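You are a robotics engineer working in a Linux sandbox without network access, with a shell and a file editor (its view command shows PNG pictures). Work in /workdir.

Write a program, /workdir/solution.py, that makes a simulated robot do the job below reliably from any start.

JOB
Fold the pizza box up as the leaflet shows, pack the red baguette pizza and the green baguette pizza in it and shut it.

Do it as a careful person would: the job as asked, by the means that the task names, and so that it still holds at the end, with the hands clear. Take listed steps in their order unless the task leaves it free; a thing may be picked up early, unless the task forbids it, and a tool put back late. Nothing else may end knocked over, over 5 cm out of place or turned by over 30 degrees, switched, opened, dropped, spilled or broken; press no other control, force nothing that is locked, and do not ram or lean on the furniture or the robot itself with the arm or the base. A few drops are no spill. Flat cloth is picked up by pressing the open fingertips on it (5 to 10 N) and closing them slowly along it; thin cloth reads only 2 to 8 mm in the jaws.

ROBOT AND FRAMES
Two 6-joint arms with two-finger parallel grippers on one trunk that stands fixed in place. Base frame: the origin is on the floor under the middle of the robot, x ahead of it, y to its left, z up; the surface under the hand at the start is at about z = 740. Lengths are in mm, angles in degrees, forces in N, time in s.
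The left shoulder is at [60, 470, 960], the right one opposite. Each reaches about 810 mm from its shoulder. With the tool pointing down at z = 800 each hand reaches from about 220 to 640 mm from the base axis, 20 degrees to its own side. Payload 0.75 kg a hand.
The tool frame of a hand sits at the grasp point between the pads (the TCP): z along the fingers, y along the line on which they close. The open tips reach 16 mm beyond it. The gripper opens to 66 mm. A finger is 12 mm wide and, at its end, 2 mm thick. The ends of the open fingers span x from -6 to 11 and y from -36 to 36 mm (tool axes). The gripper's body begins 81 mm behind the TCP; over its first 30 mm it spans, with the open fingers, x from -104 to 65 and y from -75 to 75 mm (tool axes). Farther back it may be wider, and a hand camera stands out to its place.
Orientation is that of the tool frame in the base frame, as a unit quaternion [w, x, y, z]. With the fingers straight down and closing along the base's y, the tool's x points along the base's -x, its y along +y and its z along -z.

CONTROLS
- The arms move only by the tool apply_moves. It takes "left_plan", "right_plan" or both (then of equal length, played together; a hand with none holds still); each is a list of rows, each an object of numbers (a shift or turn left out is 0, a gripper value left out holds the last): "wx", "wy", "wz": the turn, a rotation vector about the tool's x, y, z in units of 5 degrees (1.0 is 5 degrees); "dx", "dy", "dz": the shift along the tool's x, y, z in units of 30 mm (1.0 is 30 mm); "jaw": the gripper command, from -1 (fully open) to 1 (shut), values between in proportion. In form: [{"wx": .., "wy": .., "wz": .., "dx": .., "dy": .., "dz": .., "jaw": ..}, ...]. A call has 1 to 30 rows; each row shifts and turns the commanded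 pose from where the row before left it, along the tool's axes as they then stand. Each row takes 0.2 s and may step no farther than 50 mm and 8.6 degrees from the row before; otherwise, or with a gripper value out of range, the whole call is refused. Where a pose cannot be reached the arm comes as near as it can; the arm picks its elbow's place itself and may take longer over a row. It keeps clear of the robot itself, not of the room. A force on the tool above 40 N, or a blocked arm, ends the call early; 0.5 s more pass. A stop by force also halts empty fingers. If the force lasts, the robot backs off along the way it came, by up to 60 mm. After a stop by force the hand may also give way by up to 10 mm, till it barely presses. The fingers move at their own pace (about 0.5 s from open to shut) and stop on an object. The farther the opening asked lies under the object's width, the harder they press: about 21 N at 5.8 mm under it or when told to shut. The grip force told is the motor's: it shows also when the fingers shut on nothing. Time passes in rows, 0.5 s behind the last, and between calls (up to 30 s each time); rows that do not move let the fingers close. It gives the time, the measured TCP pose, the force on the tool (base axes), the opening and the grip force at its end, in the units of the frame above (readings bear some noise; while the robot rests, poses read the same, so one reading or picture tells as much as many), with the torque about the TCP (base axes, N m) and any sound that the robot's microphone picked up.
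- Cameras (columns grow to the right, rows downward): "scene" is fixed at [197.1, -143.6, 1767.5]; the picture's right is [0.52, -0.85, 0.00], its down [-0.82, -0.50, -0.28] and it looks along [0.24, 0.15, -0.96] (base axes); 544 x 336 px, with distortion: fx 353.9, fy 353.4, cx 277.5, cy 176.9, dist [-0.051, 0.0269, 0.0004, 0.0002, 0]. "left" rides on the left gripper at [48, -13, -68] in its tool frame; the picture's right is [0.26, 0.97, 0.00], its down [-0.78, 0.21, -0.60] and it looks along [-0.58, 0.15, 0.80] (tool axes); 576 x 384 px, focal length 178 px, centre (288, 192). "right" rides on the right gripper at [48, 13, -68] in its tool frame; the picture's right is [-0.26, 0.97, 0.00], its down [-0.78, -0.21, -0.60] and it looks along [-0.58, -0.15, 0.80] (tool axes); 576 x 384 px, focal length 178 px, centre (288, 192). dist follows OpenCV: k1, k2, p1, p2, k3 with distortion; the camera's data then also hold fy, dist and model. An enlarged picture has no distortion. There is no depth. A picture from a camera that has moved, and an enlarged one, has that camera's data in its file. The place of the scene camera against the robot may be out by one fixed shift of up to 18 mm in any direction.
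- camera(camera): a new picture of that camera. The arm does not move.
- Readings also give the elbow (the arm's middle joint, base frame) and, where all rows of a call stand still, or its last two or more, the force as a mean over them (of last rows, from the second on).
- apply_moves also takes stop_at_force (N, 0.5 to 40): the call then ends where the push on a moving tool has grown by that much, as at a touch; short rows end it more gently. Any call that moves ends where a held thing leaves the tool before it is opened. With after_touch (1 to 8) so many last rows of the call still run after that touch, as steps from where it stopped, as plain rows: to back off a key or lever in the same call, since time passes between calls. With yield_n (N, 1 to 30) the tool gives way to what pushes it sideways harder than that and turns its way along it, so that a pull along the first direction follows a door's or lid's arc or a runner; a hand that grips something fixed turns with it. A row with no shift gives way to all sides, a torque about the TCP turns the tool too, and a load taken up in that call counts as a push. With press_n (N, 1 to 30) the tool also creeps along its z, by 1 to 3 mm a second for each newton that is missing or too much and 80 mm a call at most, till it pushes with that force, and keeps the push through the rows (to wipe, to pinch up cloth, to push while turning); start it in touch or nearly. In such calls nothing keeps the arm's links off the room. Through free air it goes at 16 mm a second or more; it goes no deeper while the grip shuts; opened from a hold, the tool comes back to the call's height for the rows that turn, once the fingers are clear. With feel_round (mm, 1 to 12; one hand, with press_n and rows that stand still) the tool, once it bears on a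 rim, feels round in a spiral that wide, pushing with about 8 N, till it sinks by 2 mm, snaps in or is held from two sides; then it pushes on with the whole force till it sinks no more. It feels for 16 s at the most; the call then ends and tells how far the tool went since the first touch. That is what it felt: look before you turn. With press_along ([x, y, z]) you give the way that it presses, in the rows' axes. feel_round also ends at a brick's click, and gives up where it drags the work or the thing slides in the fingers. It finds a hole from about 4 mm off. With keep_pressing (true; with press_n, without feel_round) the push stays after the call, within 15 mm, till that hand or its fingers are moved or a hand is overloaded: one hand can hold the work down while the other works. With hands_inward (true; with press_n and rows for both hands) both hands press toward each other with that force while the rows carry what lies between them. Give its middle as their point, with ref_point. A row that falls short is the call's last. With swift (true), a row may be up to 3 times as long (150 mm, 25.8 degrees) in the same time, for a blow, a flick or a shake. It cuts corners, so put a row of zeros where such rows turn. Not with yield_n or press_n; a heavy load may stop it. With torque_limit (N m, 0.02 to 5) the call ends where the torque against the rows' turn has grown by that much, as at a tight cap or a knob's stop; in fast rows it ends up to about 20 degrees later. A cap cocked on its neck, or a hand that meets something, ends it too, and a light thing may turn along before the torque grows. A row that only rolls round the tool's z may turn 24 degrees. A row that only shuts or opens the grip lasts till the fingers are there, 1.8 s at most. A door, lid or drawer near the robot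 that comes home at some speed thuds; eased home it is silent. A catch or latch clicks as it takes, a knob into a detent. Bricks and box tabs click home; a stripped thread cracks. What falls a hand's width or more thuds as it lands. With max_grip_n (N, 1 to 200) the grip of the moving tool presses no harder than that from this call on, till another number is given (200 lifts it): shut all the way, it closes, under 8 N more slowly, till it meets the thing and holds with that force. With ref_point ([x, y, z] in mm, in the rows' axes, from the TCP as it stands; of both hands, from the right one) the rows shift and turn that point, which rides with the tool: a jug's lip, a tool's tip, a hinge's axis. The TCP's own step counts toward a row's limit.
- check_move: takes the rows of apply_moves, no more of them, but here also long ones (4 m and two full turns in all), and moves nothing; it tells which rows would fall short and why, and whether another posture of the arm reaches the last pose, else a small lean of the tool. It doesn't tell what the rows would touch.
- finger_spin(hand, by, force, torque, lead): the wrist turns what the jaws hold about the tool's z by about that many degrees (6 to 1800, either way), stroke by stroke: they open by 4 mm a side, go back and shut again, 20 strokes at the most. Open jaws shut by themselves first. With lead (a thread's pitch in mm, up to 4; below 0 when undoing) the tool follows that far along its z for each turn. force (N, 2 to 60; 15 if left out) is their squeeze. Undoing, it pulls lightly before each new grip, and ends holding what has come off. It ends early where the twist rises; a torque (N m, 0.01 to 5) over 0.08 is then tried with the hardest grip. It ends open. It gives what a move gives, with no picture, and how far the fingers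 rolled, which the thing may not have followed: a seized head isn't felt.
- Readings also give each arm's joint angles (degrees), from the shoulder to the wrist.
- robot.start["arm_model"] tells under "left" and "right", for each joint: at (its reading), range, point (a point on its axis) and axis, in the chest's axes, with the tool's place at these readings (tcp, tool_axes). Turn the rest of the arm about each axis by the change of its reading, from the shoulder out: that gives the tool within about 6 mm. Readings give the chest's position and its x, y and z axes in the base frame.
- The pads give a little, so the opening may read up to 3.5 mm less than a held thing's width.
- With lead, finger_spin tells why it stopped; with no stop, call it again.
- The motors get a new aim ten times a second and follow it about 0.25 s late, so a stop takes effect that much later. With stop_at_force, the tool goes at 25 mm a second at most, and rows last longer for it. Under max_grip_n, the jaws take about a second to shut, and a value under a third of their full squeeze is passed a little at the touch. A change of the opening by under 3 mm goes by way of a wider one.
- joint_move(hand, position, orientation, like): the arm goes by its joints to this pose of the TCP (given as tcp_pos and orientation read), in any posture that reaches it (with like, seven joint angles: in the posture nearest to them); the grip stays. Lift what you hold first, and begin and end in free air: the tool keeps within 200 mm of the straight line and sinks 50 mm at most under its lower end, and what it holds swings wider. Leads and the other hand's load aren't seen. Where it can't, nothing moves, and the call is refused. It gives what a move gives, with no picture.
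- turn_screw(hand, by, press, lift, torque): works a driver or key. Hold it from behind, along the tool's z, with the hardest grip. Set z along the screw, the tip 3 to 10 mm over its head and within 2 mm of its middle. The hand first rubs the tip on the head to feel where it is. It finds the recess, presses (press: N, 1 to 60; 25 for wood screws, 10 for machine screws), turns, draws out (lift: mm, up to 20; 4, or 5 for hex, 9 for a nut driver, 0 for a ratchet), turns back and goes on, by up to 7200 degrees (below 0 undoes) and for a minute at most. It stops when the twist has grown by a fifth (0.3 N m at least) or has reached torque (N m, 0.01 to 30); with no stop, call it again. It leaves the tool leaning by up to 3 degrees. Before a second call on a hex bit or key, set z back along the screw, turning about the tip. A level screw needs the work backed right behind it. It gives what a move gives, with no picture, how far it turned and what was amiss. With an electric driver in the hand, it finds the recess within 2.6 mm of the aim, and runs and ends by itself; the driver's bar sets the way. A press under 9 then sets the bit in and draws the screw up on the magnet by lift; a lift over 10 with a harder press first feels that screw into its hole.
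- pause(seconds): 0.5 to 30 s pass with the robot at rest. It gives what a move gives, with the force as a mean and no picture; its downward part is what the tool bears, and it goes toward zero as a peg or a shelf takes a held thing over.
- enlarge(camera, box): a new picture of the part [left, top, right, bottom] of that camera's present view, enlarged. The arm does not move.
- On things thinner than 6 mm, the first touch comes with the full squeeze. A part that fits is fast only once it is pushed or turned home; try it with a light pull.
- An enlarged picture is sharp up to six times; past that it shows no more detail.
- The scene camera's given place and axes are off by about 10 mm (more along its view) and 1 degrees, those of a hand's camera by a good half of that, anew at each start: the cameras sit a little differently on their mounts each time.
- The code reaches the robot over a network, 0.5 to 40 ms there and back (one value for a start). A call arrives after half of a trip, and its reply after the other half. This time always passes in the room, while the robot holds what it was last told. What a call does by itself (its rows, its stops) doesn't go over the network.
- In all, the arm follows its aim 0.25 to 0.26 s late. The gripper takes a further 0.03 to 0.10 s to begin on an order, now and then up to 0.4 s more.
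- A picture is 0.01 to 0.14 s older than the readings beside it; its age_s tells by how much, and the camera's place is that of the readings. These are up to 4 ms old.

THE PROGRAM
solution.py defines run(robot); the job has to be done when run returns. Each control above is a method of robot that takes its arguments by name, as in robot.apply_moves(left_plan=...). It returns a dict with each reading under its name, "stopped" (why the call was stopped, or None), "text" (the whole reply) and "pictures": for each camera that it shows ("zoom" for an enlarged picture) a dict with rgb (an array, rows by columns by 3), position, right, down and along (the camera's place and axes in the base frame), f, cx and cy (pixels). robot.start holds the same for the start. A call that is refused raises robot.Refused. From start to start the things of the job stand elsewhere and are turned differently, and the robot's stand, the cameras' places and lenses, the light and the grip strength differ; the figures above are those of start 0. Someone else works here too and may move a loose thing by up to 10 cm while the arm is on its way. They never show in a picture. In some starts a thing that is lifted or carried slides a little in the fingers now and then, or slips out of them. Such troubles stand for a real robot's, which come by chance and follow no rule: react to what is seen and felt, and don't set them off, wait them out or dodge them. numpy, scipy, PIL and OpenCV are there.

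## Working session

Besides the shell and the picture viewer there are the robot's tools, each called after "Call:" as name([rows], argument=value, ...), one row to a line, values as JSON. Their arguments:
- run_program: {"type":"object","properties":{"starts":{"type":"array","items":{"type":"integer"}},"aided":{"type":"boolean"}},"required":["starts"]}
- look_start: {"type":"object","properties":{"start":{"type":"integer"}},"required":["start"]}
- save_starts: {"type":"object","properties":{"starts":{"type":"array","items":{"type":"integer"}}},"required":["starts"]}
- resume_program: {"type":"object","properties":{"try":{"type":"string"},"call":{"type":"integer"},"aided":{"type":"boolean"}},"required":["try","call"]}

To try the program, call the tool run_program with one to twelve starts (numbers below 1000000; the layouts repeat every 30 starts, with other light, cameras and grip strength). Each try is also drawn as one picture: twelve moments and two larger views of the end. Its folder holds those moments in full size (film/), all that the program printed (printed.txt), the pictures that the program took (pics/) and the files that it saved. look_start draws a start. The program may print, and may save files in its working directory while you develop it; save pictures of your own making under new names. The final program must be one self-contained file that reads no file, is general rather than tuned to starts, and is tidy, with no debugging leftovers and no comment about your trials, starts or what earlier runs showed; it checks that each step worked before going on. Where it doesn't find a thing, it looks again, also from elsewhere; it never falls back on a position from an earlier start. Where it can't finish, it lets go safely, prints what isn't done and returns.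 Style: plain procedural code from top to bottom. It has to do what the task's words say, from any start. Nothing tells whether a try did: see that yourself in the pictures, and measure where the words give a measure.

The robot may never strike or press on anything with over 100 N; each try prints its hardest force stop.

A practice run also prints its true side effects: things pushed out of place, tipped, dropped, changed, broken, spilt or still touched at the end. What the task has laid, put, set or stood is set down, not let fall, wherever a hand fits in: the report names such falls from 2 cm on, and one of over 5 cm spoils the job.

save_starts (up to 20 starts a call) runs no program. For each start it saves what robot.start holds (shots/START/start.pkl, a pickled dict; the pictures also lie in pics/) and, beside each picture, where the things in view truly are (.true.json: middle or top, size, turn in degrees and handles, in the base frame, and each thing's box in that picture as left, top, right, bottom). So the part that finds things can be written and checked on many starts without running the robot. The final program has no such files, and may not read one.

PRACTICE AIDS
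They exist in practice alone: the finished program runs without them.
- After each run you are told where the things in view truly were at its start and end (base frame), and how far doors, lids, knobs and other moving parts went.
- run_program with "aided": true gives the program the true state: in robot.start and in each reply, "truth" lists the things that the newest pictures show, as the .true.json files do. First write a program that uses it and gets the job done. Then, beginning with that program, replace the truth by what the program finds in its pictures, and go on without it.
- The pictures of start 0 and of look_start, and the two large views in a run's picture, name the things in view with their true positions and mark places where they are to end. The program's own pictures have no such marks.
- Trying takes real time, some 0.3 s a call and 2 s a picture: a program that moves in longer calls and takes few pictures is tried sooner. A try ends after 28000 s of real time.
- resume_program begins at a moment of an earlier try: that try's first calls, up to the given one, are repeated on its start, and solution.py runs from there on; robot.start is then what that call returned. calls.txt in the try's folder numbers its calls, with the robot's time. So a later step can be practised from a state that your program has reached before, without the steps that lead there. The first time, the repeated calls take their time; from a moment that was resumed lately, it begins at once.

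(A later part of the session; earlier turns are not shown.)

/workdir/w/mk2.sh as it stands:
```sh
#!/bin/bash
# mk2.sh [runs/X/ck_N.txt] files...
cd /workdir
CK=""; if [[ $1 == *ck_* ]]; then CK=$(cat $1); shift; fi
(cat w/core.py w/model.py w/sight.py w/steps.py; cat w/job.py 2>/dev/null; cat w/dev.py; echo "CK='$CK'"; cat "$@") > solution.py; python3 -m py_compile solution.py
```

```bash
cd /workdir; sed -n 381,760p w/steps.py
```

```text
    (42, 0, 4, 36, 32, 0, 140), (56, 2, 6, 32, 32, 1, 140), (70, 3, 8, 26, 32, 2, 140), (83, 4, 8, 21, 32, 3, 140),
    (91, 16, 10, 19, 32, 7, 140), (91, 34, 10, 19, 32, 8, 140), (91, 54, 10, 19, 32, 8, 140), (91, 74, 11, 21, 30, 8, 20),
    (91, 92, 14, 25, 25, 7, 6), (91, 97, 28, 31, 18, 7, 3), (91, 97, 44, 36, 10, 7, 2), (91, 97, 57, 40, 4, 8, 2),
    (91, 97, 63, 42, 2, 8, 2)]


def raising_steps(frame, lean, flip):
    """The outer finger slides under the lifted edge, swings the front wall up and lets it sink back."""
    pose = lambda x, z: placed(frame, vec(x, 0, z), jaws_along_x(-38, lean, flip), flip * 35)
    steps = [(pose(x, -1.5), 66, -frame[1][:, 0] * push - UP * 2) for x, push in ((122, 0), (108, 0), (98, 2))]
    for a in range(8, 100, 11):
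        steps.append((pose(90 * cos(a), 90 * sin(a)), 66, frame[1] @ vec(-sin(a), 0, cos(a)) * min(4.5, a / 6)))
    return steps + [(pose(r * cos(a), r * sin(a)), 66, np.zeros(3)) for a, r in ((75, 90), (58, 90), (42, 90), (28, 150))]


def wall_doubled():
    """The front wall only stays upright with its inner wall down."""
    return S['fold']['front wall'] > 75


def wall_steps(frame, lean, flip):
    """The inner finger pushes the panels up, over and down. The outer one stays in front of the wall.

    If the panels already form a hook, the jaws slide over it and the outer finger stands the wall up."""
    pose = lambda point, slant, y: placed(frame, point, jaws_along_x(-slant, lean, flip), flip * y)
    now, steps = vec(*[S['fold'][name] for name in FRONT]), []
    hooked = now[1] + now[2] > 75
    if wall_doubled():
        return [(pose(vec(10, 0, z), 2, 15), 30, np.zeros(3)) for z in (75, 55, 40, 26, 14)]
    for wall in np.linspace(min(now[0], 88) - 16, 91, 5) if hooked else ():
        R = rot_y(-wall)
        steps.append((pose(R @ vec(33, 0, -CARD / 2), min(122 - wall, 66), 30), 60, frame[1] @ R[:, 2] * 5 * (wall > now[0])))
    for *fold, out, slant, push, ahead in FRONT_PATH:
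        if hooked and fold[1] + fold[2] < now[1] + now[2]:
            continue
        wall, top, inner = fold[0], *(np.maximum(fold[1:], now[1:]) if fold[1] < 74 else fold[1:])
        R = rot_y(-wall - top - inner)
        point = rot_y(-wall) @ vec(53.5, 0, 0) + rot_y(-wall - top) @ vec(6.6, 0, 0) + R @ vec(out, 0, -2)
        opening = 66 if ahead > 66 else min(66, (ahead - point[0]) / cos(slant))
        steps.append((pose(point, slant, -opening / 2), opening, frame[1] @ np.minimum(R[:, 2], UP) * push))
    return steps


def round_wall(frame, lean, flip, opening, height=11):
    """The pose with the fingertips low on the double wall and the outer finger against its front."""
    return placed(frame, vec(CARD / 2, 0, height), jaws_along_x(-2, lean, flip), flip * opening / 2)


def front_spots(alongs=(0, -18, 18)):
    for h, along, lean, flip in product(HANDS, alongs, (0, -15, 15, -30, 30), (1, -1)):
        yield h, abs(lean) / 10 + abs(along) / 15, (ride(crease_frame('front wall'), (vec(0, along, 0), np.eye(3))), lean, flip)


def plan_front():
    options = []
    for h, cost, spot in front_spots():
        steps = raising_steps(*spot)
        options.append((h, cost, [(moved(steps[0][0], UP * 60), 66)] + [step[:2] for step in steps[::3]], steps))
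    return choose_pair(options, FRONT, FRONT_EARS, panel_balls(FRONT, {'front wall': 96}))


def raise_front(chosen):
    _, (_, (h, _, _, steps), _, hover), hold = chosen
    hold_base(hold)
    join_in(h, hover, 66)
    settle_on(h, moved(steps[0][0], UP * 3), UP * 8)
    follow(2, **{h: steps[:-4]})
    dwell(4)
    follow(4, **{h: steps[-4:]})
    S['fold']['front wall'] = 50
    stop_holding(other(h))


def seating_options(h):
    for u, lean, heading, flip in product((-76, -55, 55, 76), (15, 30, 42), range(0, 360, 45), (1, -1)):
        pose = placed(S['box'], vec(u, -91.5, 57), rot_z(heading) @ rot_y(lean) @ rot_z(-heading) @ jaws_along_x(0, 0, flip))
        yield h, lean / 12, [(moved(pose, UP * 25 - pose[1][:, 2] * 15), 0), (pose, 0)], pose


def plan_wall_at(along):
    options = []
    for h, cost, spot in front_spots([along]):
        steps = wall_steps(*spot)
        plan = [(moved(steps[0][0], box_dir(0, -30, 25)), 66)] + [step[:2] for step in steps[::2]] + [(round_wall(*spot, 12), 12)]
        options.append((h, cost, plan, (steps, spot)))
    merit, work, hold = choose_pair(options, FRONT, FRONT_EARS, panel_balls(FRONT, dict(zip(FRONT, (91, 74, 11)))))
    squeezing = work[2][-len(balls_now(work[1][0])):]
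    for seat in ranked(seating_options(hold[1][0]), FRONT, also=squeezing + (0, 0, 0, 8)):
        return min(merit, seat[0] + 3), work, hold, seat
    raise Trouble('no room')


def plan_wall():
    """Chooses how one hand folds the wall, and how the other holds the base and then presses the wall's top."""
    found = []
    for along in (18, -18, 0):
        with suppress(Trouble):
            found.append(plan_wall_at(along))
            if found[-1][0] >= AMPLE:
                break
    if not found:
        raise Trouble('the hands cannot both get at the front wall')
    return max(found, key=lambda entry: entry[0])


def fold_wall(chosen):
    """Folds the wall top over and the inner wall down, and squeezes the double wall."""
    _, (_, (h, _, _, (steps, spot)), _, hover), hold, seat = chosen
    hold_base(hold)
    join_in(h, hover, steps[0][1])
    settle_on(h, steps[0][0], box_dir(0, -10, 0))
    S['fold'].update({name: max(S['fold'][name] + 2, angle) for name, angle in zip(FRONT, (50, 38, 12))})
    follow(**{h: steps[1:-4]})
    dwell(5)
    watch(h, 'held')
    follow(**{h: steps[-4:]})
    S['fold'].update(zip(FRONT, (52, 46, 60)))
    height = 11
    for k in until(lambda: S['reply'][h + '_opening'] < 9.5, 9, 'the inner wall does not go down'):
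        opening = S['reply'][h + '_opening']
        if k:    # a grip that has stalled only goes on after it has been eased
            height = np.clip(height + 0.6 * (12 - in_box(tip_now(h))[2]), 6, 16)
            move(h, round_wall(*spot, opening, height), opening=opening + 1)
        move(h, round_wall(*spot, max(10, opening - 10), height), opening=0, push=np.zeros(3), rows=10)
        watch(h, 'shut')
    S['fold'].update(zip(FRONT + SIDES + FRONT_EARS, (90, 80, 100, 89, 89, 90, 90)))
    seat_tabs(seat, h, round_wall(*spot, 9, height))
    move(h, wanted(h), opening=30, push=np.zeros(3), rows=3)
    shift(h, UP * 70, rows=5)


def seat_tabs(seat, squeezer, planned):
    """While one hand holds the double wall loosely, the other presses on its top till the tabs click into their slots."""
    _, (h, _, ((above, _), _), pose), _, hover = seat
    move(squeezer, planned, opening=7.5, push=-UP * 4, rows=4)
    watch(squeezer, 'eased')
    stop_holding(h)
    join_in(h, hover, 0)
    pose = moved(pose, box_dir(0, (in_box(true_pose(squeezer)[0]) - in_box(planned[0]))[1], 0))
    settle_on(h, moved(pose, UP * 5), UP * 6)
    for opening in (6, 8.5, 4, 7, None):
        for push in (4, 13, 21, 26):
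            bear(h, (pose, None, -UP * push, 2))
            watch(h, push)
        dwell(6)
        watch(h, 'held')
        if S['clicks'] >= 2 or opening is None:
            break
        bear(h, (pose, None, -UP * 3, 3))
        for opening in (0, opening):
            move(squeezer, planned, opening=opening, rows=5)
    relax(h)
    move(h, above)


# ---------------------------------------------------------------- the lid

LID = family('back wall')
LID_PATH = [(0, 0, 90), (8, 6, 78), (20, 12, 66), (35, 15, 58), (50, 16, 52)]
UPRIGHT_PATH = [  # the two folds, how far out on the lid the fingers push, their slant and their push
    (28, 6, 168, 48, 0), (42, 9, 168, 44, 1), (56, 12, 168, 40, 2), (70, 14, 168, 35, 2), (82, 16, 168, 35, 2),
    (91, 20, 160, 35, 2)]
RETURN_PATH = [(91, 20, 160, 35, 2), (68, 12, 168, 35, 0), (42, 4, 172, 40, 0), (24, 0, 200, 40, 0)]


def lid_at(wall, lid, flap=None):
    return dict(zip(BACK, (wall, lid, S['fold']['flap'] if flap is None else flap)))


def lid_poses(spot, out):
    """Where a hand that pinches the flap has to be while it swings the back wall and the lid up."""
    hold = ride(inverse(panel_pose('flap', {'flap': 90})), pinch(*spot, 0, out))
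    return [ride(panel_pose('flap', lid_at(*folds)), hold) for folds in LID_PATH]


def plan_lid_lift():
    options = [(h, cost, grab_plan(spot, 'flap') + [(pose, 0) for pose in lid_poses(spot, 19)[1:]], spot)
               for h, cost, spot in spots_on('flap', (0, -25, 25))]
    return choose_pair(options, LID, also=panel_balls(LID, lid_at(50, 16)))


def lift_lid(chosen):
    """Lifts the lid off the table by its flap, so far that a finger gets under it afterwards."""
    _, (_, (h, _, _, spot), _, hover), hold = chosen
    hold_base(hold)
    poses = lid_poses(spot, grab(h, spot, 'flap', hover, join_in))
    follow(2, **{h: [(pose, None, np.zeros(3)) for pose in poses[1:] + poses[-1:]]})
    dwell(5)
    watch(h, 'held')
    move(h, poses[-2], poses[-3])
    move(h, poses[-3], opening=60, rows=3)
    shift(h, -poses[-3][1][:, 2] * 50)
    S['fold'].update(lid_at(25, 3))
    stop_holding(other(h))


def lid_pushing_options(then):
    """From behind, the shut fingers push the lid upright, and then along a further path."""
    wall, lid = S['fold']['back wall'], S['fold']['lid']
    path = [(wall - 12, lid, 168, 48, 0)] + [row for row in UPRIGHT_PATH if row[0] > min(wall, 80)] + then
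    for h, along, lean, flip in product(HANDS, (0, -25, 25), (0, -15, 15, -30, 30), (1, -1)):
        frame, steps = ride(crease_frame('back wall'), (vec(0, along, 0), np.eye(3))), []
        for wall, lid, out, slant, push in path:
            R = rot_y(-wall - lid)
            point = rot_y(-wall) @ vec(53.2, 0, 0) + R @ vec(out, 0, -1.4)
            steps.append((placed(frame, point, jaws_along_x(-slant, lean, flip), -flip), 0, frame[1] @ R[:, 2] * push))
        plan = [(moved(steps[0][0], frame[1] @ vec(40, 0, 15)), 0)] + [step[:2] for step in steps[::2]]
        yield h, abs(lean) / 10 + abs(along) / 15, plan, steps


def plan_lid():
    return choose_pair(lid_pushing_options(RETURN_PATH), LID, also=panel_balls(LID, lid_at(91, 20)))


def raise_lid(chosen):
    _, (_, (h, _, _, steps), _, hover), hold = chosen
    hold_base(hold)
    join_in(h, hover, 0)
    move(h, steps[0][0])
    follow(2, **{h: steps[1:-3]})
    dwell(8)
    watch(h, 'held')
    follow(3, **{h: steps[-3:]})
    S['fold'].update(lid_at(40, 8))
    stop_holding(other(h))


SHUT_PATH = [(91, 25, 130, 35, 3), (91, 35, 112, 35, 3), (91, 45, 100, 35, 4), (90, 55, 93, 35, 4), (90, 65, 88, 35, 4),
             (90, 65, 88, 35, 4), (90, 66, 88, 35, 4), (90, 67, 88, 35, 5), (90, 71, 87, 35, 6), (90, 75, 86, 35, 7),
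             (90, 79, 85, 35, 8), (90, 82, 85, 35, 8), (90, 85, 85, 35, 8), (90, 90, 85, 35, 9)]
TUCK_PATH = [  # the fingertips' place before and over the front wall, their slant and their push
    (34, 86, 28, 0), (10, 85, 28, 0), (-5, 80, 30, 2), (-18, 75, 34, 3), (-17, 68, 38, 3), (-16, 63, 40, 3),
    (-15, 61, 42, 3), (-14, 61, 42, 3), (20, 70, 42, 0), (30, 80, 42, 0)]


def plan_shutting():
    """Chooses how one hand lowers the lid, and how the other holds the front wall and then tucks the flap in."""
    lower, clamps, tucks = choose(lid_pushing_options(SHUT_PATH), LID), [], []
    for h, cost, (frame, lean, flip) in front_spots((0, -25, 25)):
        if h != lower[1][0]:
            pose = placed(frame, vec(-3.3, 0, 20), jaws_along_x(0, lean, flip))
            clamps.append((h, cost, [(moved(pose, UP * 55), 28), (pose, 28)], pose))
            steps = [(placed(frame, vec(x, 0, z), jaws_along_x(-slant, lean, flip), -flip * 2.2), 0, -frame[1][:, 0] * push)
                     for x, z, slant, push in TUCK_PATH]
            tucks.append((h, cost, [(moved(steps[0][0], box_dir(0, -20, 0)), 0)] + [step[:2] for step in steps], steps))
    clamp, tuck = choose(clamps, FRONT), choose(tucks, LID)
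    return min(lower[0], clamp[0], tuck[0]), lower, clamp, tuck


def shut_lid(chosen):
    (_, (h, _, _, steps), _, hover), (_, (g, _, _, clamp), _, over), (_, (_, _, _, tuck), _, ready) = chosen[1:]
    approach(g, over, 28)
    settle_on(g, clamp, UP * 45)
    move(g, clamp, opening=12, rows=2)
    move(g, clamp, opening=0, rows=4, push=-UP * 3)
    watch(g, 'clamps')
    join_in(h, hover, 0)
    move(h, steps[0][0])
    follow(2, **{h: steps[1:-13]})
    move(g, wanted(g), opening=24, push=np.zeros(3), rows=2)
    shift(g, UP * 45)
    shift(g, box_dir(0, -60, 0), opening=0)
    go(**{g: swing(g, ready)})
    settle_on(g, tuck[0][0], box_dir(0, -8, 0))
    follow(**{h: steps[-13:-9]})
    follow(**{h: steps[-9:] + steps[-1:], g: tuck[1:]})
    S['fold'].update(lid_at(90, 92, 87), **dict.fromkeys(WINGS, 88))
    dwell(15)
    watch(h, 'held')
    relax(h)
    shift(h, -wanted(h)[1][:, 2] * 50)
    watch(h, 'off')


# ---------------------------------------------------------------- the pizzas
# A pizza's frame lies in the middle of its underside, with x across it and y along it.

PLACES = [(vec(s * 31, 4, CARD), rot_z(0)) for s in (1, -1)] + [(vec(0, 4 + s * 31, CARD), rot_z(90)) for s in (1, -1)]


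def fits_in(place):
    """Whether a pizza at this place in the box lies flat and leaves room for the wings, the flap and the other pizza."""
    u, v, z = carried(place, [(x, y, 0) for x, y in product((-12, 12), (-70, 70))]).T
    apart = [cdist(carried(place, PIZZA), carried(packed, PIZZA)).min() for packed in S['packed'].values()]
    return np.abs(u).max() < 81 and v.min() > -77 and v.max() < 90 and z.max() < 9 and min(apart, default=99) > 24


def carrying_ways(name, place):
    options = []
    for h, lean, roll, flip, about in product(HANDS, (0, -12, 12, -24, 24, -36, 36), (0, -8, 8), (1, -1), (0, 180)):
        take, put = (placed(frame, vec(0, 7 * np.tan(np.radians(lean)), 3 + abs(roll) / 2), jaws_along_x(roll, lean, flip))
                     for frame in (S['pizzas'][name], ride(S['box'], (place[0], place[1] @ rot_z(about)))))
        plan = [(moved(take, UP * 85), 58), (take, 58), (moved(take, UP * 85), 43), (moved(put, UP * 95), 43), (put, 54)]
        options.append((h, abs(lean) / 10 + abs(roll), plan, None))
    return ranked(options, touched=['pizzas'])


def plan_pack(name):
    """Chooses a free place in the box that leaves one within reach for the other pizza."""
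    found = []
    for k, place in enumerate(PLACES):
        for entry in islice(carrying_ways(name, place) if fits_in(place) else (), 1):
            after = [next(carrying_ways(n, PLACES[k ^ 1]), [-2])[0] for n in S['pizzas'] if n != name]
            found.append((min([entry[0]] + after), *entry[1:]))
    if not found:
        raise Trouble(f'no hand can carry the {name} pizza into the box')
    return max(found, key=lambda entry: entry[0])


def inspect_pizza(h, name):
    """Looks at a pizza from two places over it, which also tells how high it lies."""
    here, pics = wanted(h), []
    for aside in (40, 0):
        move(h, moved(here, unit((shoulder(h) - here[0]) * (1, 1, 0)) * aside))
        pics.append(picture(h))
    spot = lambda pizza, reach: spot_pizza(pics[1], name, pizza[0], reach, 1, numbers_of(pizza)[2] + np.arange(-15, 16))
    first, pizza = spot(S['pizzas'][name], 30)
    if first < 0.2:
        raise Trouble(f'the {name} pizza is not where it should be')
    strip = lambda pic, z: sample(pic, pic['light'], carried(pizza, level_grid(UP * (FLANK + z - pizza[0][2]), 60, 1)[48:73]))
    z = min(np.arange(TABLE - 4, TABLE + 45), key=lambda z: np.nanstd(strip(pics[0], z) - strip(pics[1], z)))
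    S['z'] = z
    level = min((TABLE + CARD * (np.abs(in_box(pizza[0])).max() < 90), TABLE + BOARD), key=lambda level: abs(level - z))
    match, pizza = spot((vec(*pizza[0][:2], level if abs(level - z) < 7 else z), pizza[1]), 14)
    if match < 0.25:
        raise Trouble(f'the {name} pizza is not where it should be')
    S['match'] = match
    S['pizzas'][name] = pizza


def holds_pizza(h):
    return 34 < S['reply'][h + '_opening'] < 48


def set_down(h, pose):
    move(h, moved(pose, UP * 12), rows=5, carrying=True)
    trim(h)
    for push in (2, 6):
        bear(h, (pose, None, -UP * push, 3))
        watch(h, 'set')
    move(h, pose, opening=54, push=np.zeros(3), rows=3, max_grip_n=200)
    ARM[h]['extra'] = np.zeros(3)
    shift(h, UP * 95, rows=4)


def pack(chosen, name):
    _, (h, _, plan, _), _, hover = chosen
    (take, _), _, (over, _), (put, _) = plan[1:]
    grip = ride(inverse(S['pizzas'][name]), take)
    join_in(h, hover, 58)
    inspect_pizza(h, name)
    take = ride(S['pizzas'][name], grip)
    settle_on(h, moved(take, UP * 22), UP * 10)
    move(h, take, rows=3)
    watch(h, 'down')
    move(h, take, opening=0, rows=8, max_grip_n=12)
    watch(h, 'grip')
    if not holds_pizza(h):
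        raise Trouble(f'the fingers missed the {name} pizza')
    put = moved(put, put[1] @ ((true_pose(h)[0] - take[0]) @ take[1] * (1, 0, 1)))
    try:
        move(h, moved(take, UP * 10), moved(take, UP * 85), rows=3, carrying=True)
        move(h, over, rows=8, carrying=True)
        trim(h)
        check_unmoved()
    except Trouble:
        if holds_pizza(h):
            move(h, moved(take, UP * 85), rows=8, carrying=True)
            set_down(h, take)
        raise
    set_down(h, put)
    S['pizzas'][name] = ride(put, inverse(grip))
```

```bash
cd /workdir; cat w/model.py; echo "STOP_AT=lambda: D['ops']>70" > w/e0.py; w/mk2.sh w/e0.py; cat w/sm.py
```

```text
# ---------------------------------------------------------------- the box's panels

def mirrored(half):
    return half + [(-u, v) for u, v in half[::-1]]


def make_panels():
    """For each panel: its parent, the middle of its crease, the way it lies from there, and its flat outline."""
    panels = {
        'base': (None, None, None, mirrored([(91.5, -96.5), (91.5, 96.5)])),
        'front wall': ('base', (0, -96.5), (0, -1), mirrored([(92.3, -150), (92.3, -96.5)])),
        'wall top': ('front wall', (0, -150), (0, -1), mirrored([(89, -156.6), (89, -150)])),
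        'inner wall': ('wall top', (0, -156.6), (0, -1), mirrored(HALF_OUTLINE[1:7])),
        'back wall': ('base', (0, 96.5), (0, 1), mirrored([(92, 96.5), (92, 149.7)])),
        'lid': ('back wall', (0, 149.7), (0, 1), mirrored([(87.2, 149.7), (87.2, 333)])),
        'flap': ('lid', (0, 333), (0, 1), mirrored([(83, 333), (71, 378.5)]))}
    side = [(91.5, -93.3), (144.7, -93.3), (144.7, 93.3), (91.5, 93.3)]
    ear = [(143, 93.3), (143, 133), (133, 153), (95.2, 153), (95.2, 93.3)]
    for s, where in ((-1, 'near'), (1, 'far')):
        panels[where + ' side'] = 'base', (s * 91.5, 0), (s, 0), [(s * u, v) for u, v in side[::s]]
        panels[where + ' wing'] = 'lid', (s * 87.2, 250), (s, 0), [(s * u, v) for u, v in HALF_OUTLINE[25:33][::s]]
        for f, end in ((-1, ' front ear'), (1, ' back ear')):
            panels[where + end] = where + ' side', (s * 119, f * 93.3), (0, f), [(s * u, f * v) for u, v in ear[::s * f]]
    return panels


PANELS = make_panels()


def family(name):
    """A panel and those that hang on it."""
    return [name] + [n for child in PANELS if PANELS[child][0] == name for n in family(child)]


def crease_frame(name, fold=None):
    """At the middle of a crease: x the way the panel would lie unfolded, z out of the parent's inner face."""
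    parent, point, out, _ = PANELS[name]
    return ride(panel_pose(parent, fold), (vec(*point, CARD / 2), np.c_[vec(*out, 0), vec(-out[1], out[0], 0), UP]))


def panel_pose(name, fold=None):
    """Where a panel's flat coordinates lie now, or would lie with some folds changed."""
    parent, point, out, _ = PANELS[name]
    if parent is None:
        return S['box']
    R = turn(vec(out[1], -out[0], 0) * {**S['fold'], **(fold or {})}[name])
    point = vec(*point, CARD / 2)
    return ride(panel_pose(parent, fold), (point - R @ point, R))


def carried(pose, points):
    return np.asarray(points, float) @ pose[1].T + pose[0]


def panel_dots(name, step=10):
    """Points all over a flat panel."""
    outline = np.float32(PANELS[name][3])
    low, high = outline.min(0), outline.max(0)
    us, vs = (np.linspace(a, b, int((b - a) / step) + 2) for a, b in zip(low, high))
    return np.array([(u, v, CARD / 2) for u in us for v in vs if cv2.pointPolygonTest(outline, (u, v), True) > -1])


DOTS = {name: panel_dots(name) for name in PANELS}


# ---------------------------------------------------------------- room to move in
# Hands, arms and obstacles are sets of balls: rows of x, y, z and radius.

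FINGER = [(1.5, 1, 11, 5), (1, 5, -4, 10), (-7, 10, -22, 11), (9, 10, -22, 11), (-14, 16, -50, 15), (14, 16, -50, 15)]
PALM = ([(x, y, -86, 14) for x in (-6, 6) for y in (-62, -40, -20, 0, 20, 40, 62)]
        + [(x, y, z, 2) for x in (-17, 17) for y in (-74, 74) for z in (-74, -98)]
        + [(-5, 0, -118, 36), (42, 0, -135, 24), (-80, 0, -120, 26), (-100, 0, -122, 26), (0, 0, -165, 36)])
FINGERS = 2 * len(FINGER)
PIZZA = [(x, y, 8) for x in (-11, 11) for y in range(-60, 61, 15)]
EASY = 12       # room to spare (mm or degrees) beyond which a plan gets no better
AMPLE = 8       # a merit that needs no bettering


def balls(h, q, opening):
    p, R, elbow, wrist = chain(ARM[h]['root'], q)
    hand = np.array([(x, s * (opening / 2 + y), z, r) for s in (1, -1) for x, y, z, r in FINGER]
                    + PALM + [(52, 13 * SIGN[h], -86, 15)])
    hand[:, :3] = carried((p, R), hand[:, :3])
    return np.r_[hand, np.c_[np.linspace(wrist, elbow, 6), np.full(6, 42)]]


def balls_now(h):
    return balls(h, ARM[h]['q'], S['reply'][h + '_opening'])


def whole_arm(h, q):
    upper = np.linspace(chain(ARM[h]['root'], q)[2], ARM[h]['root'] - UP * 60, 8)
    return np.r_[balls(h, q, 66), np.c_[upper, np.full(8, 50)]]


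def other(h):
    return HANDS[1 - HANDS.index(h)]


def gap(a, b):
    return (cdist(a[:, :3], b[:, :3]) - a[:, 3:] - b[:, 3]).min()


def panel_balls(names, fold=None):
    dots = np.concatenate([carried(panel_pose(n, fold), DOTS[n]) for n in names])
    dots = dots[dots[:, 2] > TABLE + 4]
    return np.c_[dots, np.full(len(dots), 2)]


def low_things():
    pizzas = [np.c_[carried(pizza, PIZZA), np.full(len(PIZZA), 11)] for pizza in S['pizzas'].values()]
    return np.concatenate([np.c_[S['clutter'], np.full((len(S['clutter']), 2), (TABLE + 7, 5))]] + pizzas)


def obstacles(without=()):
    """The box, less some panels, and the other things on the table."""
    box = panel_balls([n for n in PANELS if n == 'base' or n not in without])
    return np.concatenate([box, S['things']] + ([] if 'pizzas' in without else [low_things()]))


def off_plinth(body):
    x, _, z, r = body.T
    return (np.hypot(np.maximum(x - 178, 0), np.maximum(z - 840, 0)) - r).min()


def room(body, things):
    """How far balls are from the table, the robot's own plinth and the things."""
    return min((body[:, 2] - body[:, 3]).min() - TABLE, off_plinth(body), gap(body, things))


def rate(h, plan, things, spared):
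    """Ease (under 0 if impossible), swept balls and first joint angles of a plan.

    A plan is a list of (pose, opening). The arm must stay clear of the things, the fingers only of the spared ones."""
    if max(np.linalg.norm(p - R[:, 2] * HAND_LENGTH - shoulder(h)) for (p, R), _ in plan) > 605:
        return -1, None, None
    steps = plan[:1]
    for (a, _), (b, opening) in zip(plan, plan[1:]):
        n = int(max(np.linalg.norm(b[0] - a[0]) / 70, np.linalg.norm(turn_of(a[1].T @ b[1])) / 20)) + 1
        steps += [(between(a, b, k / n), opening) for k in range(1, n)] + [(b, opening)]
    q, ease, swept, qs = vec(0, 0, 90, 0, 60, 0), EASY, [], []
    for pose, opening in steps:
        q, margin = joints_for(h, pose, q)
        ease = min(ease, margin, abs(q[4]) - 8, 60 - np.abs(q - qs[-1]).max() if qs else EASY)
        if ease <= 0:
            return -1, None, None
        qs.append(q)
    for q, (_, opening) in zip(qs, steps):
        swept.append(balls(h, q, opening))
        fingers, arm = np.split(swept[-1], [FINGERS])
        ease = min(ease, room(arm, things) + 2, gap(fingers, spared) + 4, off_plinth(fingers) - 4)
        if ease <= 0:
            return -1, None, None
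    return ease, np.concatenate(swept), qs[0]


def ranked(options, moving=(), touched=(), also=np.zeros((0, 4))):
    """Options are (hand, cost, plan, anything). Yields (merit, option, balls, joint angles), the best first.

    Postures from which a step has failed count for less."""
    found, things, spared = [], np.r_[obstacles(moving), also], np.r_[obstacles((*moving, *touched)), also]
    for option in sorted(options, key=lambda option: option[1]):
        while found and found[-1][0] >= EASY - option[1]:
            yield found.pop()
        ease, swept, q = rate(option[0], option[2], things, spared)
        if ease > 0:
            ease -= sum(np.abs(q - failed).max() < 4 for failed in S['tried'])
            found = sorted(found + [(ease - option[1], option, swept, q)], key=lambda entry: entry[0])
    yield from found[::-1]


def choose(options, moving, touched=()):
    for entry in ranked(options, moving, touched):
        return entry
    raise Trouble(f'no hand can get at the {moving[0]}')


def backed_off(h, q, rise, back):
    """A posture higher up and back along the fingers, in a list that is empty if there is none."""
    p, R = pose_of(h, q)
    there, margin = joints_for(h, (p + UP * rise - R[:, 2] * back, R), q)
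    return [there] if rise and margin > 2 and np.abs(there - q).max() < 60 else []


def travel(h, goal, opening):
    """Brings the hand to the goal's joint angles, round the box, the things and the other arm."""
    things, start = np.r_[obstacles(), balls_now(other(h)) + (0, 0, 0, 4)], ARM[h]['q']
    free = lambda q: room(balls(h, q, opening), things)
    enough, best = min(25, free(start) - 1, free(goal) - 1), (-np.inf, None)
    for middle, off in product(([], [ARM[h]['park']]), ((0, 0), (60, 0), (25, 60), (130, 0), (60, 110), (220, 0))):
        way = swing(h, *backed_off(h, start, *off), *middle, *backed_off(h, goal, *off), goal, opening=opening)
        best = max(best, (min(free(q) for q, _, _ in way), way), key=lambda entry: entry[0])
        if best[0] >= enough:
            break
    if best[0] < min(enough, 3):
        raise Trouble(f'the {h} hand finds no free way')
    go(**{h: best[1] + [(goal, None, None)]})


def park(*hands):
    for h in hands or sorted(HANDS, key=lambda h: -wanted(h)[0][2]):
        if np.abs(ARM[h]['q'] - ARM[h]['park']).max() > 1:
            ARM[h]['bias'] = np.zeros(6)
            travel(h, ARM[h]['park'], 66)


def placed(frame, point, R, y=0):
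    """The pose with axes R that has the lowest end of the fingers, y from their middle, at a point. All in a frame."""
    R = frame[1] @ R
    tip = vec(1.5 - 5.5 * np.clip(6 * R[2, 0], -1, 1), y, 16)
    return carried(frame, point) - R @ tip, R


def moved(pose, by):
    return pose[0] + by, pose[1]


def jaws_along_x(roll, lean, flip):
    """Fingers down and closing along x (the tool's y is flip * x), leaning about x, then rolled toward -x."""
    return rot_y(-roll) @ rot_x(lean) @ axes(-UP, vec(flip, 0, 0))
# sm.py RUN [starts]: one short line per attempt
import sys,glob,re
for d in sorted(glob.glob(f'/workdir/runs/{sys.argv[1]}_*')):
    if len(sys.argv)>2 and d.split('start')[-1] not in sys.argv[2:]: continue
    o=[]
    for l in open(d+'/log.txt'):
        l=l.rstrip()
        if re.match(r'c\d+ ',l): o.append(re.sub(r' +',' ',re.sub(r' -?\d+,-?\d+,-?\d+ q(9\d|8[5-9])| -?\d+,-?\d+,-?\d+(?= q)','',l) if ' drag' not in l else re.sub(r' q\d+','',l)))
        elif l.startswith(('   STOP','BEGIN','TRUE','check','  l ','  r ','{','cal')): pass
        else: o.append('['+l.strip().replace('the arm stopped: stopped in','').replace('the force on the tool passed its limit','F')[:70 if not l.startswith('EXC') else 300]+']')
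    print(d.split('/')[-1],' | '.join(o))
```

Call:
run_program(starts=[0,1,2,3,4,5,6,8,9,10,21,22], aided=true)

```text
start 0: the program ran to its end; ended at 606 s after 273 calls; force stops 2, the hardest at 40 N; side effects: none; picture: runs/087_start0/film.png
truly, at the start (base frame, mm): pizza box middle [417.0, 54.0, 741.0], turned 12.0 degrees; red baguette pizza middle [440.0, -222.0, 761.0], turned 101.0 degrees; pizza box inside top [417.0, 55.0, 743.0], turned 12.0 degrees; green baguette pizza middle [450.0, -290.0, 761.0], turned 96.0 degrees; red napkin middle [386.0, -502.0, 757.0], its own corners [[403.0, -572.0, 741.0], [484.0, -477.0, 764.0], [423.0, -379.0, 741.0], [307.0, -512.0, 741.0]], 34% lying open; pizza box left side middle [302.0, 29.0, 741.0], turned to 0.0 degrees (shut 90.0, open 0.0); pizza box left back ear middle [277.0, 149.0, 741.0], turned to 0.0 degrees (shut 90.0, open 0.0); serving board middle [445.0, -256.0, 746.0], turned 98.0 degrees; pizza box back wall middle [392.0, 174.0, 741.0], turned to -0.0 degrees (shut 90.0, open 0.0); yellow dish cloth middle [614.0, -503.0, 754.0], its own corners [[714.0, -504.0, 751.0], [663.0, -465.0, 741.0], [511.0, -477.0, 741.0], [633.0, -617.0, 742.0]], 37% lying open; pizza box left front ear middle [327.0, -91.0, 741.0], turned to -0.0 degrees (shut 90.0, open 0.0); pizza box front wall middle [443.0, -67.0, 741.0], turned to -0.0 degrees (shut 90.0, open 0.0); pizza box right side middle [533.0, 78.0, 741.0], turned to 0.0 degrees (shut 90.0, open 0.0); pizza box left lid wing middle [262.0, 271.0, 741.0], turned to 0.0 degrees (shut 90.0, open 0.0); pizza box right back ear middle [508.0, 198.0, 741.0], turned to 0.0 degrees (shut 90.0, open 0.0); pizza box lid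 middle [368.0, 290.0, 741.0], turned to 0.0 degrees (shut 90.0, open 0.0)
truly, at the end (base frame, mm): pizza box middle [620.0, 92.0, 742.0], turned 2.0 degrees; red baguette pizza middle [440.0, -222.0, 761.0], turned 101.0 degrees; pizza box inside top [619.0, 94.0, 743.0], turned 2.0 degrees; green baguette pizza middle [450.0, -290.0, 761.0], turned 96.0 degrees; red napkin middle [386.0, -502.0, 757.0], its own corners [[403.0, -572.0, 741.0], [484.0, -477.0, 764.0], [423.0, -379.0, 741.0], [307.0, -512.0, 741.0]], 34% lying open; brown pot lid middle [441.0, 552.0, 747.0], turned 90.0 degrees; serving board middle [445.0, -256.0, 746.0], turned 98.0 degrees; brown pot lid middle [441.0, 640.0, 747.0], turned 90.0 degrees; pizza box left lid wing middle [504.0, 333.0, 742.0], turned to 0.4 degrees (shut 90.0, open 0.0); blue pot lid middle [536.0, 552.0, 747.0], turned 90.0 degrees; red pot lid middle [536.0, 640.0, 747.0], turned 90.0 degrees; pizza box left back ear middle [498.0, 211.0, 746.0], turned to 0.6 degrees (shut 90.0, open 0.0); pizza box lid flap middle [608.0, 447.0, 742.0], turned to 0.1 degrees (shut 90.0, open 0.0); yellow dish cloth middle [614.0, -503.0, 754.0], its own corners [[714.0, -504.0, 751.0], [663.0, -465.0, 741.0], [511.0, -477.0, 741.0], [633.0, -617.0, 742.0]], 37% lying open; pizza box lid middle [612.0, 333.0, 742.0], turned to -0.1 degrees (shut 90.0, open 0.0)
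truly, parts that move: pizza box left side turns from 90 (shut) to 0 (open) degrees: 0 at the start, -0.5 to 25.6 on the way, 9.6 at the end; pizza box left back ear turns from 90 (shut) to 0 (open) degrees: 0 at the start, 0 to 1.2 on the way, 0.6 at the end; pizza box back wall turns from 90 (shut) to 0 (open) degrees: -0 at the start, -0.3 to 0.4 on the way, 0.1 at the end; pizza box left front ear turns from 90 (shut) to 0 (open) degrees: -0 at the start, -0 to 1.3 on the way, 0.5 at the end; pizza box front wall turns from 90 (shut) to 0 (open) degrees: -0 at the start, -0 to 1 on the way, 0.5 at the end; pizza box right side turns from 90 (shut) to 0 (open) degrees: 0 at the start, -0.2 to 133.6 on the way, 76.2 at the end; pizza box left lid wing turns from 90 (shut) to 0 (open) degrees: 0 at the start, 0 to 0.4 on the way, 0.4 at the end; pizza box right back ear turns from 90 (shut) to 0 (open) degrees: 0 at the start, 0 to 1.1 on the way, 0 at the end
EXC Trouble('the near side does not stay folded') [('fold_sides', 1910), ('crease', 1901), ('until', 1111)]
END 769s cpu 173 sim 490.2 calls 273

start 1: the program ran to its end; ended at 1207 s after 620 calls; force stops 0; side effects: none; picture: runs/087_start1/film.png
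truly, at the start (base frame, mm): pizza box middle [397.0, 144.0, 741.0], turned -18.0 degrees; red baguette pizza middle [487.0, -152.0, 761.0], turned 91.0 degrees; pizza box inside top [398.0, 145.0, 743.0], turned -18.0 degrees; green baguette pizza middle [485.0, -220.0, 761.0], turned 86.0 degrees; pizza box left side middle [285.0, 181.0, 741.0], turned to 0.0 degrees (shut 90.0, open 0.0); pizza box back wall middle [436.0, 261.0, 741.0], turned to -0.0 degrees (shut 90.0, open 0.0); pizza box left back ear middle [324.0, 297.0, 741.0], turned to 0.0 degrees (shut 90.0, open 0.0); pizza box right side middle [509.0, 106.0, 741.0], turned to 0.0 degrees (shut 90.0, open 0.0); pizza box front wall middle [358.0, 27.0, 741.0], turned to -0.0 degrees (shut 90.0, open 0.0); pizza box left front ear middle [247.0, 65.0, 741.0], turned to -0.0 degrees (shut 90.0, open 0.0); pizza box right back ear middle [548.0, 223.0, 741.0], turned to 0.0 degrees (shut 90.0, open 0.0); pizza box inner wall middle [340.0, -29.0, 741.0], turned to -0.0 degrees (shut 90.0, open 0.0); pizza box wall top middle [349.0, -2.0, 741.0], turned to -0.0 degrees (shut 90.0, open 0.0); pizza box right front ear middle [470.0, -10.0, 741.0], turned to -0.0 degrees (shut 90.0, open 0.0); pizza box lid middle [473.0, 373.0, 741.0], turned to 0.0 degrees (shut 90.0, open 0.0); serving board middle [486.0, -186.0, 746.0], turned 88.0 degrees
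truly, at the end (base frame, mm): pizza box middle [408.0, 93.0, 741.0], turned 22.0 degrees; red baguette pizza middle [487.0, -152.0, 761.0], turned 91.0 degrees; pizza box inside top [408.0, 95.0, 743.0], turned 22.0 degrees; green baguette pizza middle [485.0, -220.0, 761.0], turned 86.0 degrees; red napkin middle [336.0, -402.0, 757.0], its own corners [[353.0, -472.0, 741.0], [434.0, -377.0, 764.0], [373.0, -279.0, 741.0], [257.0, -412.0, 741.0]], 34% lying open; pizza box lid flap middle [275.0, 422.0, 742.0], turned to 0.3 degrees (shut 90.0, open 0.0); brown pot lid middle [391.0, 652.0, 747.0], turned 90.0 degrees; pizza box right lid wing middle [411.0, 359.0, 756.0], turned to 43.2 degrees (shut 90.0, open 0.0); brown pot lid middle [391.0, 740.0, 747.0], turned 90.0 degrees; pizza box lid middle [317.0, 317.0, 741.0], turned to 0.0 degrees (shut 90.0, open 0.0); blue pot lid middle [486.0, 652.0, 747.0], turned 90.0 degrees; pizza box left lid wing middle [216.0, 279.0, 742.0], turned to 0.4 degrees (shut 90.0, open 0.0); yellow dish cloth middle [564.0, -403.0, 754.0], its own corners [[664.0, -404.0, 751.0], [613.0, -365.0, 741.0], [461.0, -377.0, 741.0], [583.0, -517.0, 742.0]], 37% lying open; red pot lid middle [486.0, 740.0, 747.0], turned 90.0 degrees; serving board middle [486.0, -186.0, 746.0], turned 88.0 degrees; pizza box back wall middle [362.0, 208.0, 741.0], turned to -0.0 degrees (shut 90.0, open 0.0)
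truly, parts that move: pizza box left side turns from 90 (shut) to 0 (open) degrees: 0 at the start, 0 to 148.7 on the way, 89.8 at the end; pizza box back wall turns from 90 (shut) to 0 (open) degrees: -0 at the start, -0.4 to 0.3 on the way, -0 at the end; pizza box left back ear turns from 90 (shut) to 0 (open) degrees: 0 at the start, -29.8 to 164.1 on the way, 95.7 at the end; pizza box right side turns from 90 (shut) to 0 (open) degrees: 0 at the start, 0 to 149.4 on the way, 89.7 at the end; pizza box front wall turns from 90 (shut) to 0 (open) degrees: -0 at the start, -0.2 to 90.6 on the way, 89.5 at the end; pizza box left front ear turns from 90 (shut) to 0 (open) degrees: -0 at the start, -29.3 to 158.6 on the way, 89.6 at the end; pizza box right back ear turns from 90 (shut) to 0 (open) degrees: 0 at the start, -32.5 to 160.9 on the way, 93.8 at the end; pizza box inner wall turns from 90 (shut) to 0 (open) degrees: -0 at the start, -0.1 to 109.7 on the way, 88.7 at the end
EXC Trouble('the far wing does not stay folded') [('fold_lid', 1938), ('crease', 1901), ('until', 1111)]
END 1485s cpu 137 sim 1205.7 calls 620

start 2: the program ran to its end; ended at 1657 s after 849 calls; force stops 0; side effects: none; picture: runs/087_start2/film.png
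truly, at the start (base frame, mm): pizza box middle [354.0, 122.0, 741.0], turned -10.0 degrees; red baguette pizza middle [568.0, -178.0, 761.0], turned -81.0 degrees; pizza box inside top [354.0, 123.0, 743.0], turned -10.0 degrees; green baguette pizza middle [561.0, -110.0, 761.0], turned -86.0 degrees; pizza box inner wall middle [323.0, -58.0, 741.0], turned to -0.0 degrees (shut 90.0, open 0.0); pizza box left side middle [237.0, 142.0, 741.0], turned to 0.0 degrees (shut 90.0, open 0.0); pizza box wall top middle [328.0, -29.0, 741.0], turned to -0.0 degrees (shut 90.0, open 0.0); pizza box front wall middle [333.0, 0.0, 741.0], turned to -0.0 degrees (shut 90.0, open 0.0); pizza box back wall middle [374.0, 243.0, 741.0], turned to -0.0 degrees (shut 90.0, open 0.0); pizza box right side middle [470.0, 102.0, 741.0], turned to 0.0 degrees (shut 90.0, open 0.0); pizza box left front ear middle [216.0, 21.0, 741.0], turned to -0.0 degrees (shut 90.0, open 0.0); pizza box left back ear middle [258.0, 262.0, 741.0], turned to 0.0 degrees (shut 90.0, open 0.0); pizza box right front ear middle [449.0, -19.0, 741.0], turned to -0.0 degrees (shut 90.0, open 0.0); pizza box right back ear middle [491.0, 222.0, 741.0], turned to 0.0 degrees (shut 90.0, open 0.0); serving board middle [564.0, -144.0, 746.0], turned -84.0 degrees; red napkin middle [336.0, -402.0, 757.0], its own corners [[353.0, -472.0, 741.0], [434.0, -377.0, 764.0], [373.0, -279.0, 741.0], [257.0, -412.0, 741.0]], 34% lying open
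truly, at the end (base frame, mm): pizza box middle [393.0, 10.0, 741.0], turned 3.0 degrees; red baguette pizza middle [362.0, 24.0, 752.0], turned 2.0 degrees; pizza box inside top [393.0, 12.0, 743.0], turned 3.0 degrees; green baguette pizza middle [423.0, 17.0, 752.0], turned 1.0 degrees; red napkin middle [336.0, -402.0, 757.0], its own corners [[353.0, -472.0, 741.0], [434.0, -377.0, 764.0], [373.0, -279.0, 741.0], [257.0, -412.0, 741.0]], 34% lying open; brown pot lid middle [391.0, 652.0, 747.0], turned 90.0 degrees; pizza box lid flap middle [384.0, 227.0, 954.0], turned to 59.3 degrees (shut 90.0, open 0.0); brown pot lid middle [391.0, 740.0, 747.0], turned 90.0 degrees; blue pot lid middle [486.0, 652.0, 747.0], turned 90.0 degrees; yellow dish cloth middle [564.0, -403.0, 754.0], its own corners [[664.0, -404.0, 751.0], [613.0, -365.0, 741.0], [461.0, -377.0, 741.0], [583.0, -517.0, 742.0]], 37% lying open; red pot lid middle [486.0, 740.0, 747.0], turned 90.0 degrees; pizza box left lid wing middle [295.0, 172.0, 869.0], turned to 78.5 degrees (shut 90.0, open 0.0); pizza box lid middle [385.0, 192.0, 856.0], turned to 18.6 degrees (shut 90.0, open 0.0); pizza box left front ear middle [335.0, -86.0, 768.0], turned to 89.6 degrees (shut 90.0, open 0.0); pizza box wall top middle [397.0, -83.0, 794.0], turned to 90.9 degrees (shut 90.0, open 0.0); pizza box front wall middle [397.0, -86.0, 768.0], turned to 89.5 degrees (shut 90.0, open 0.0)
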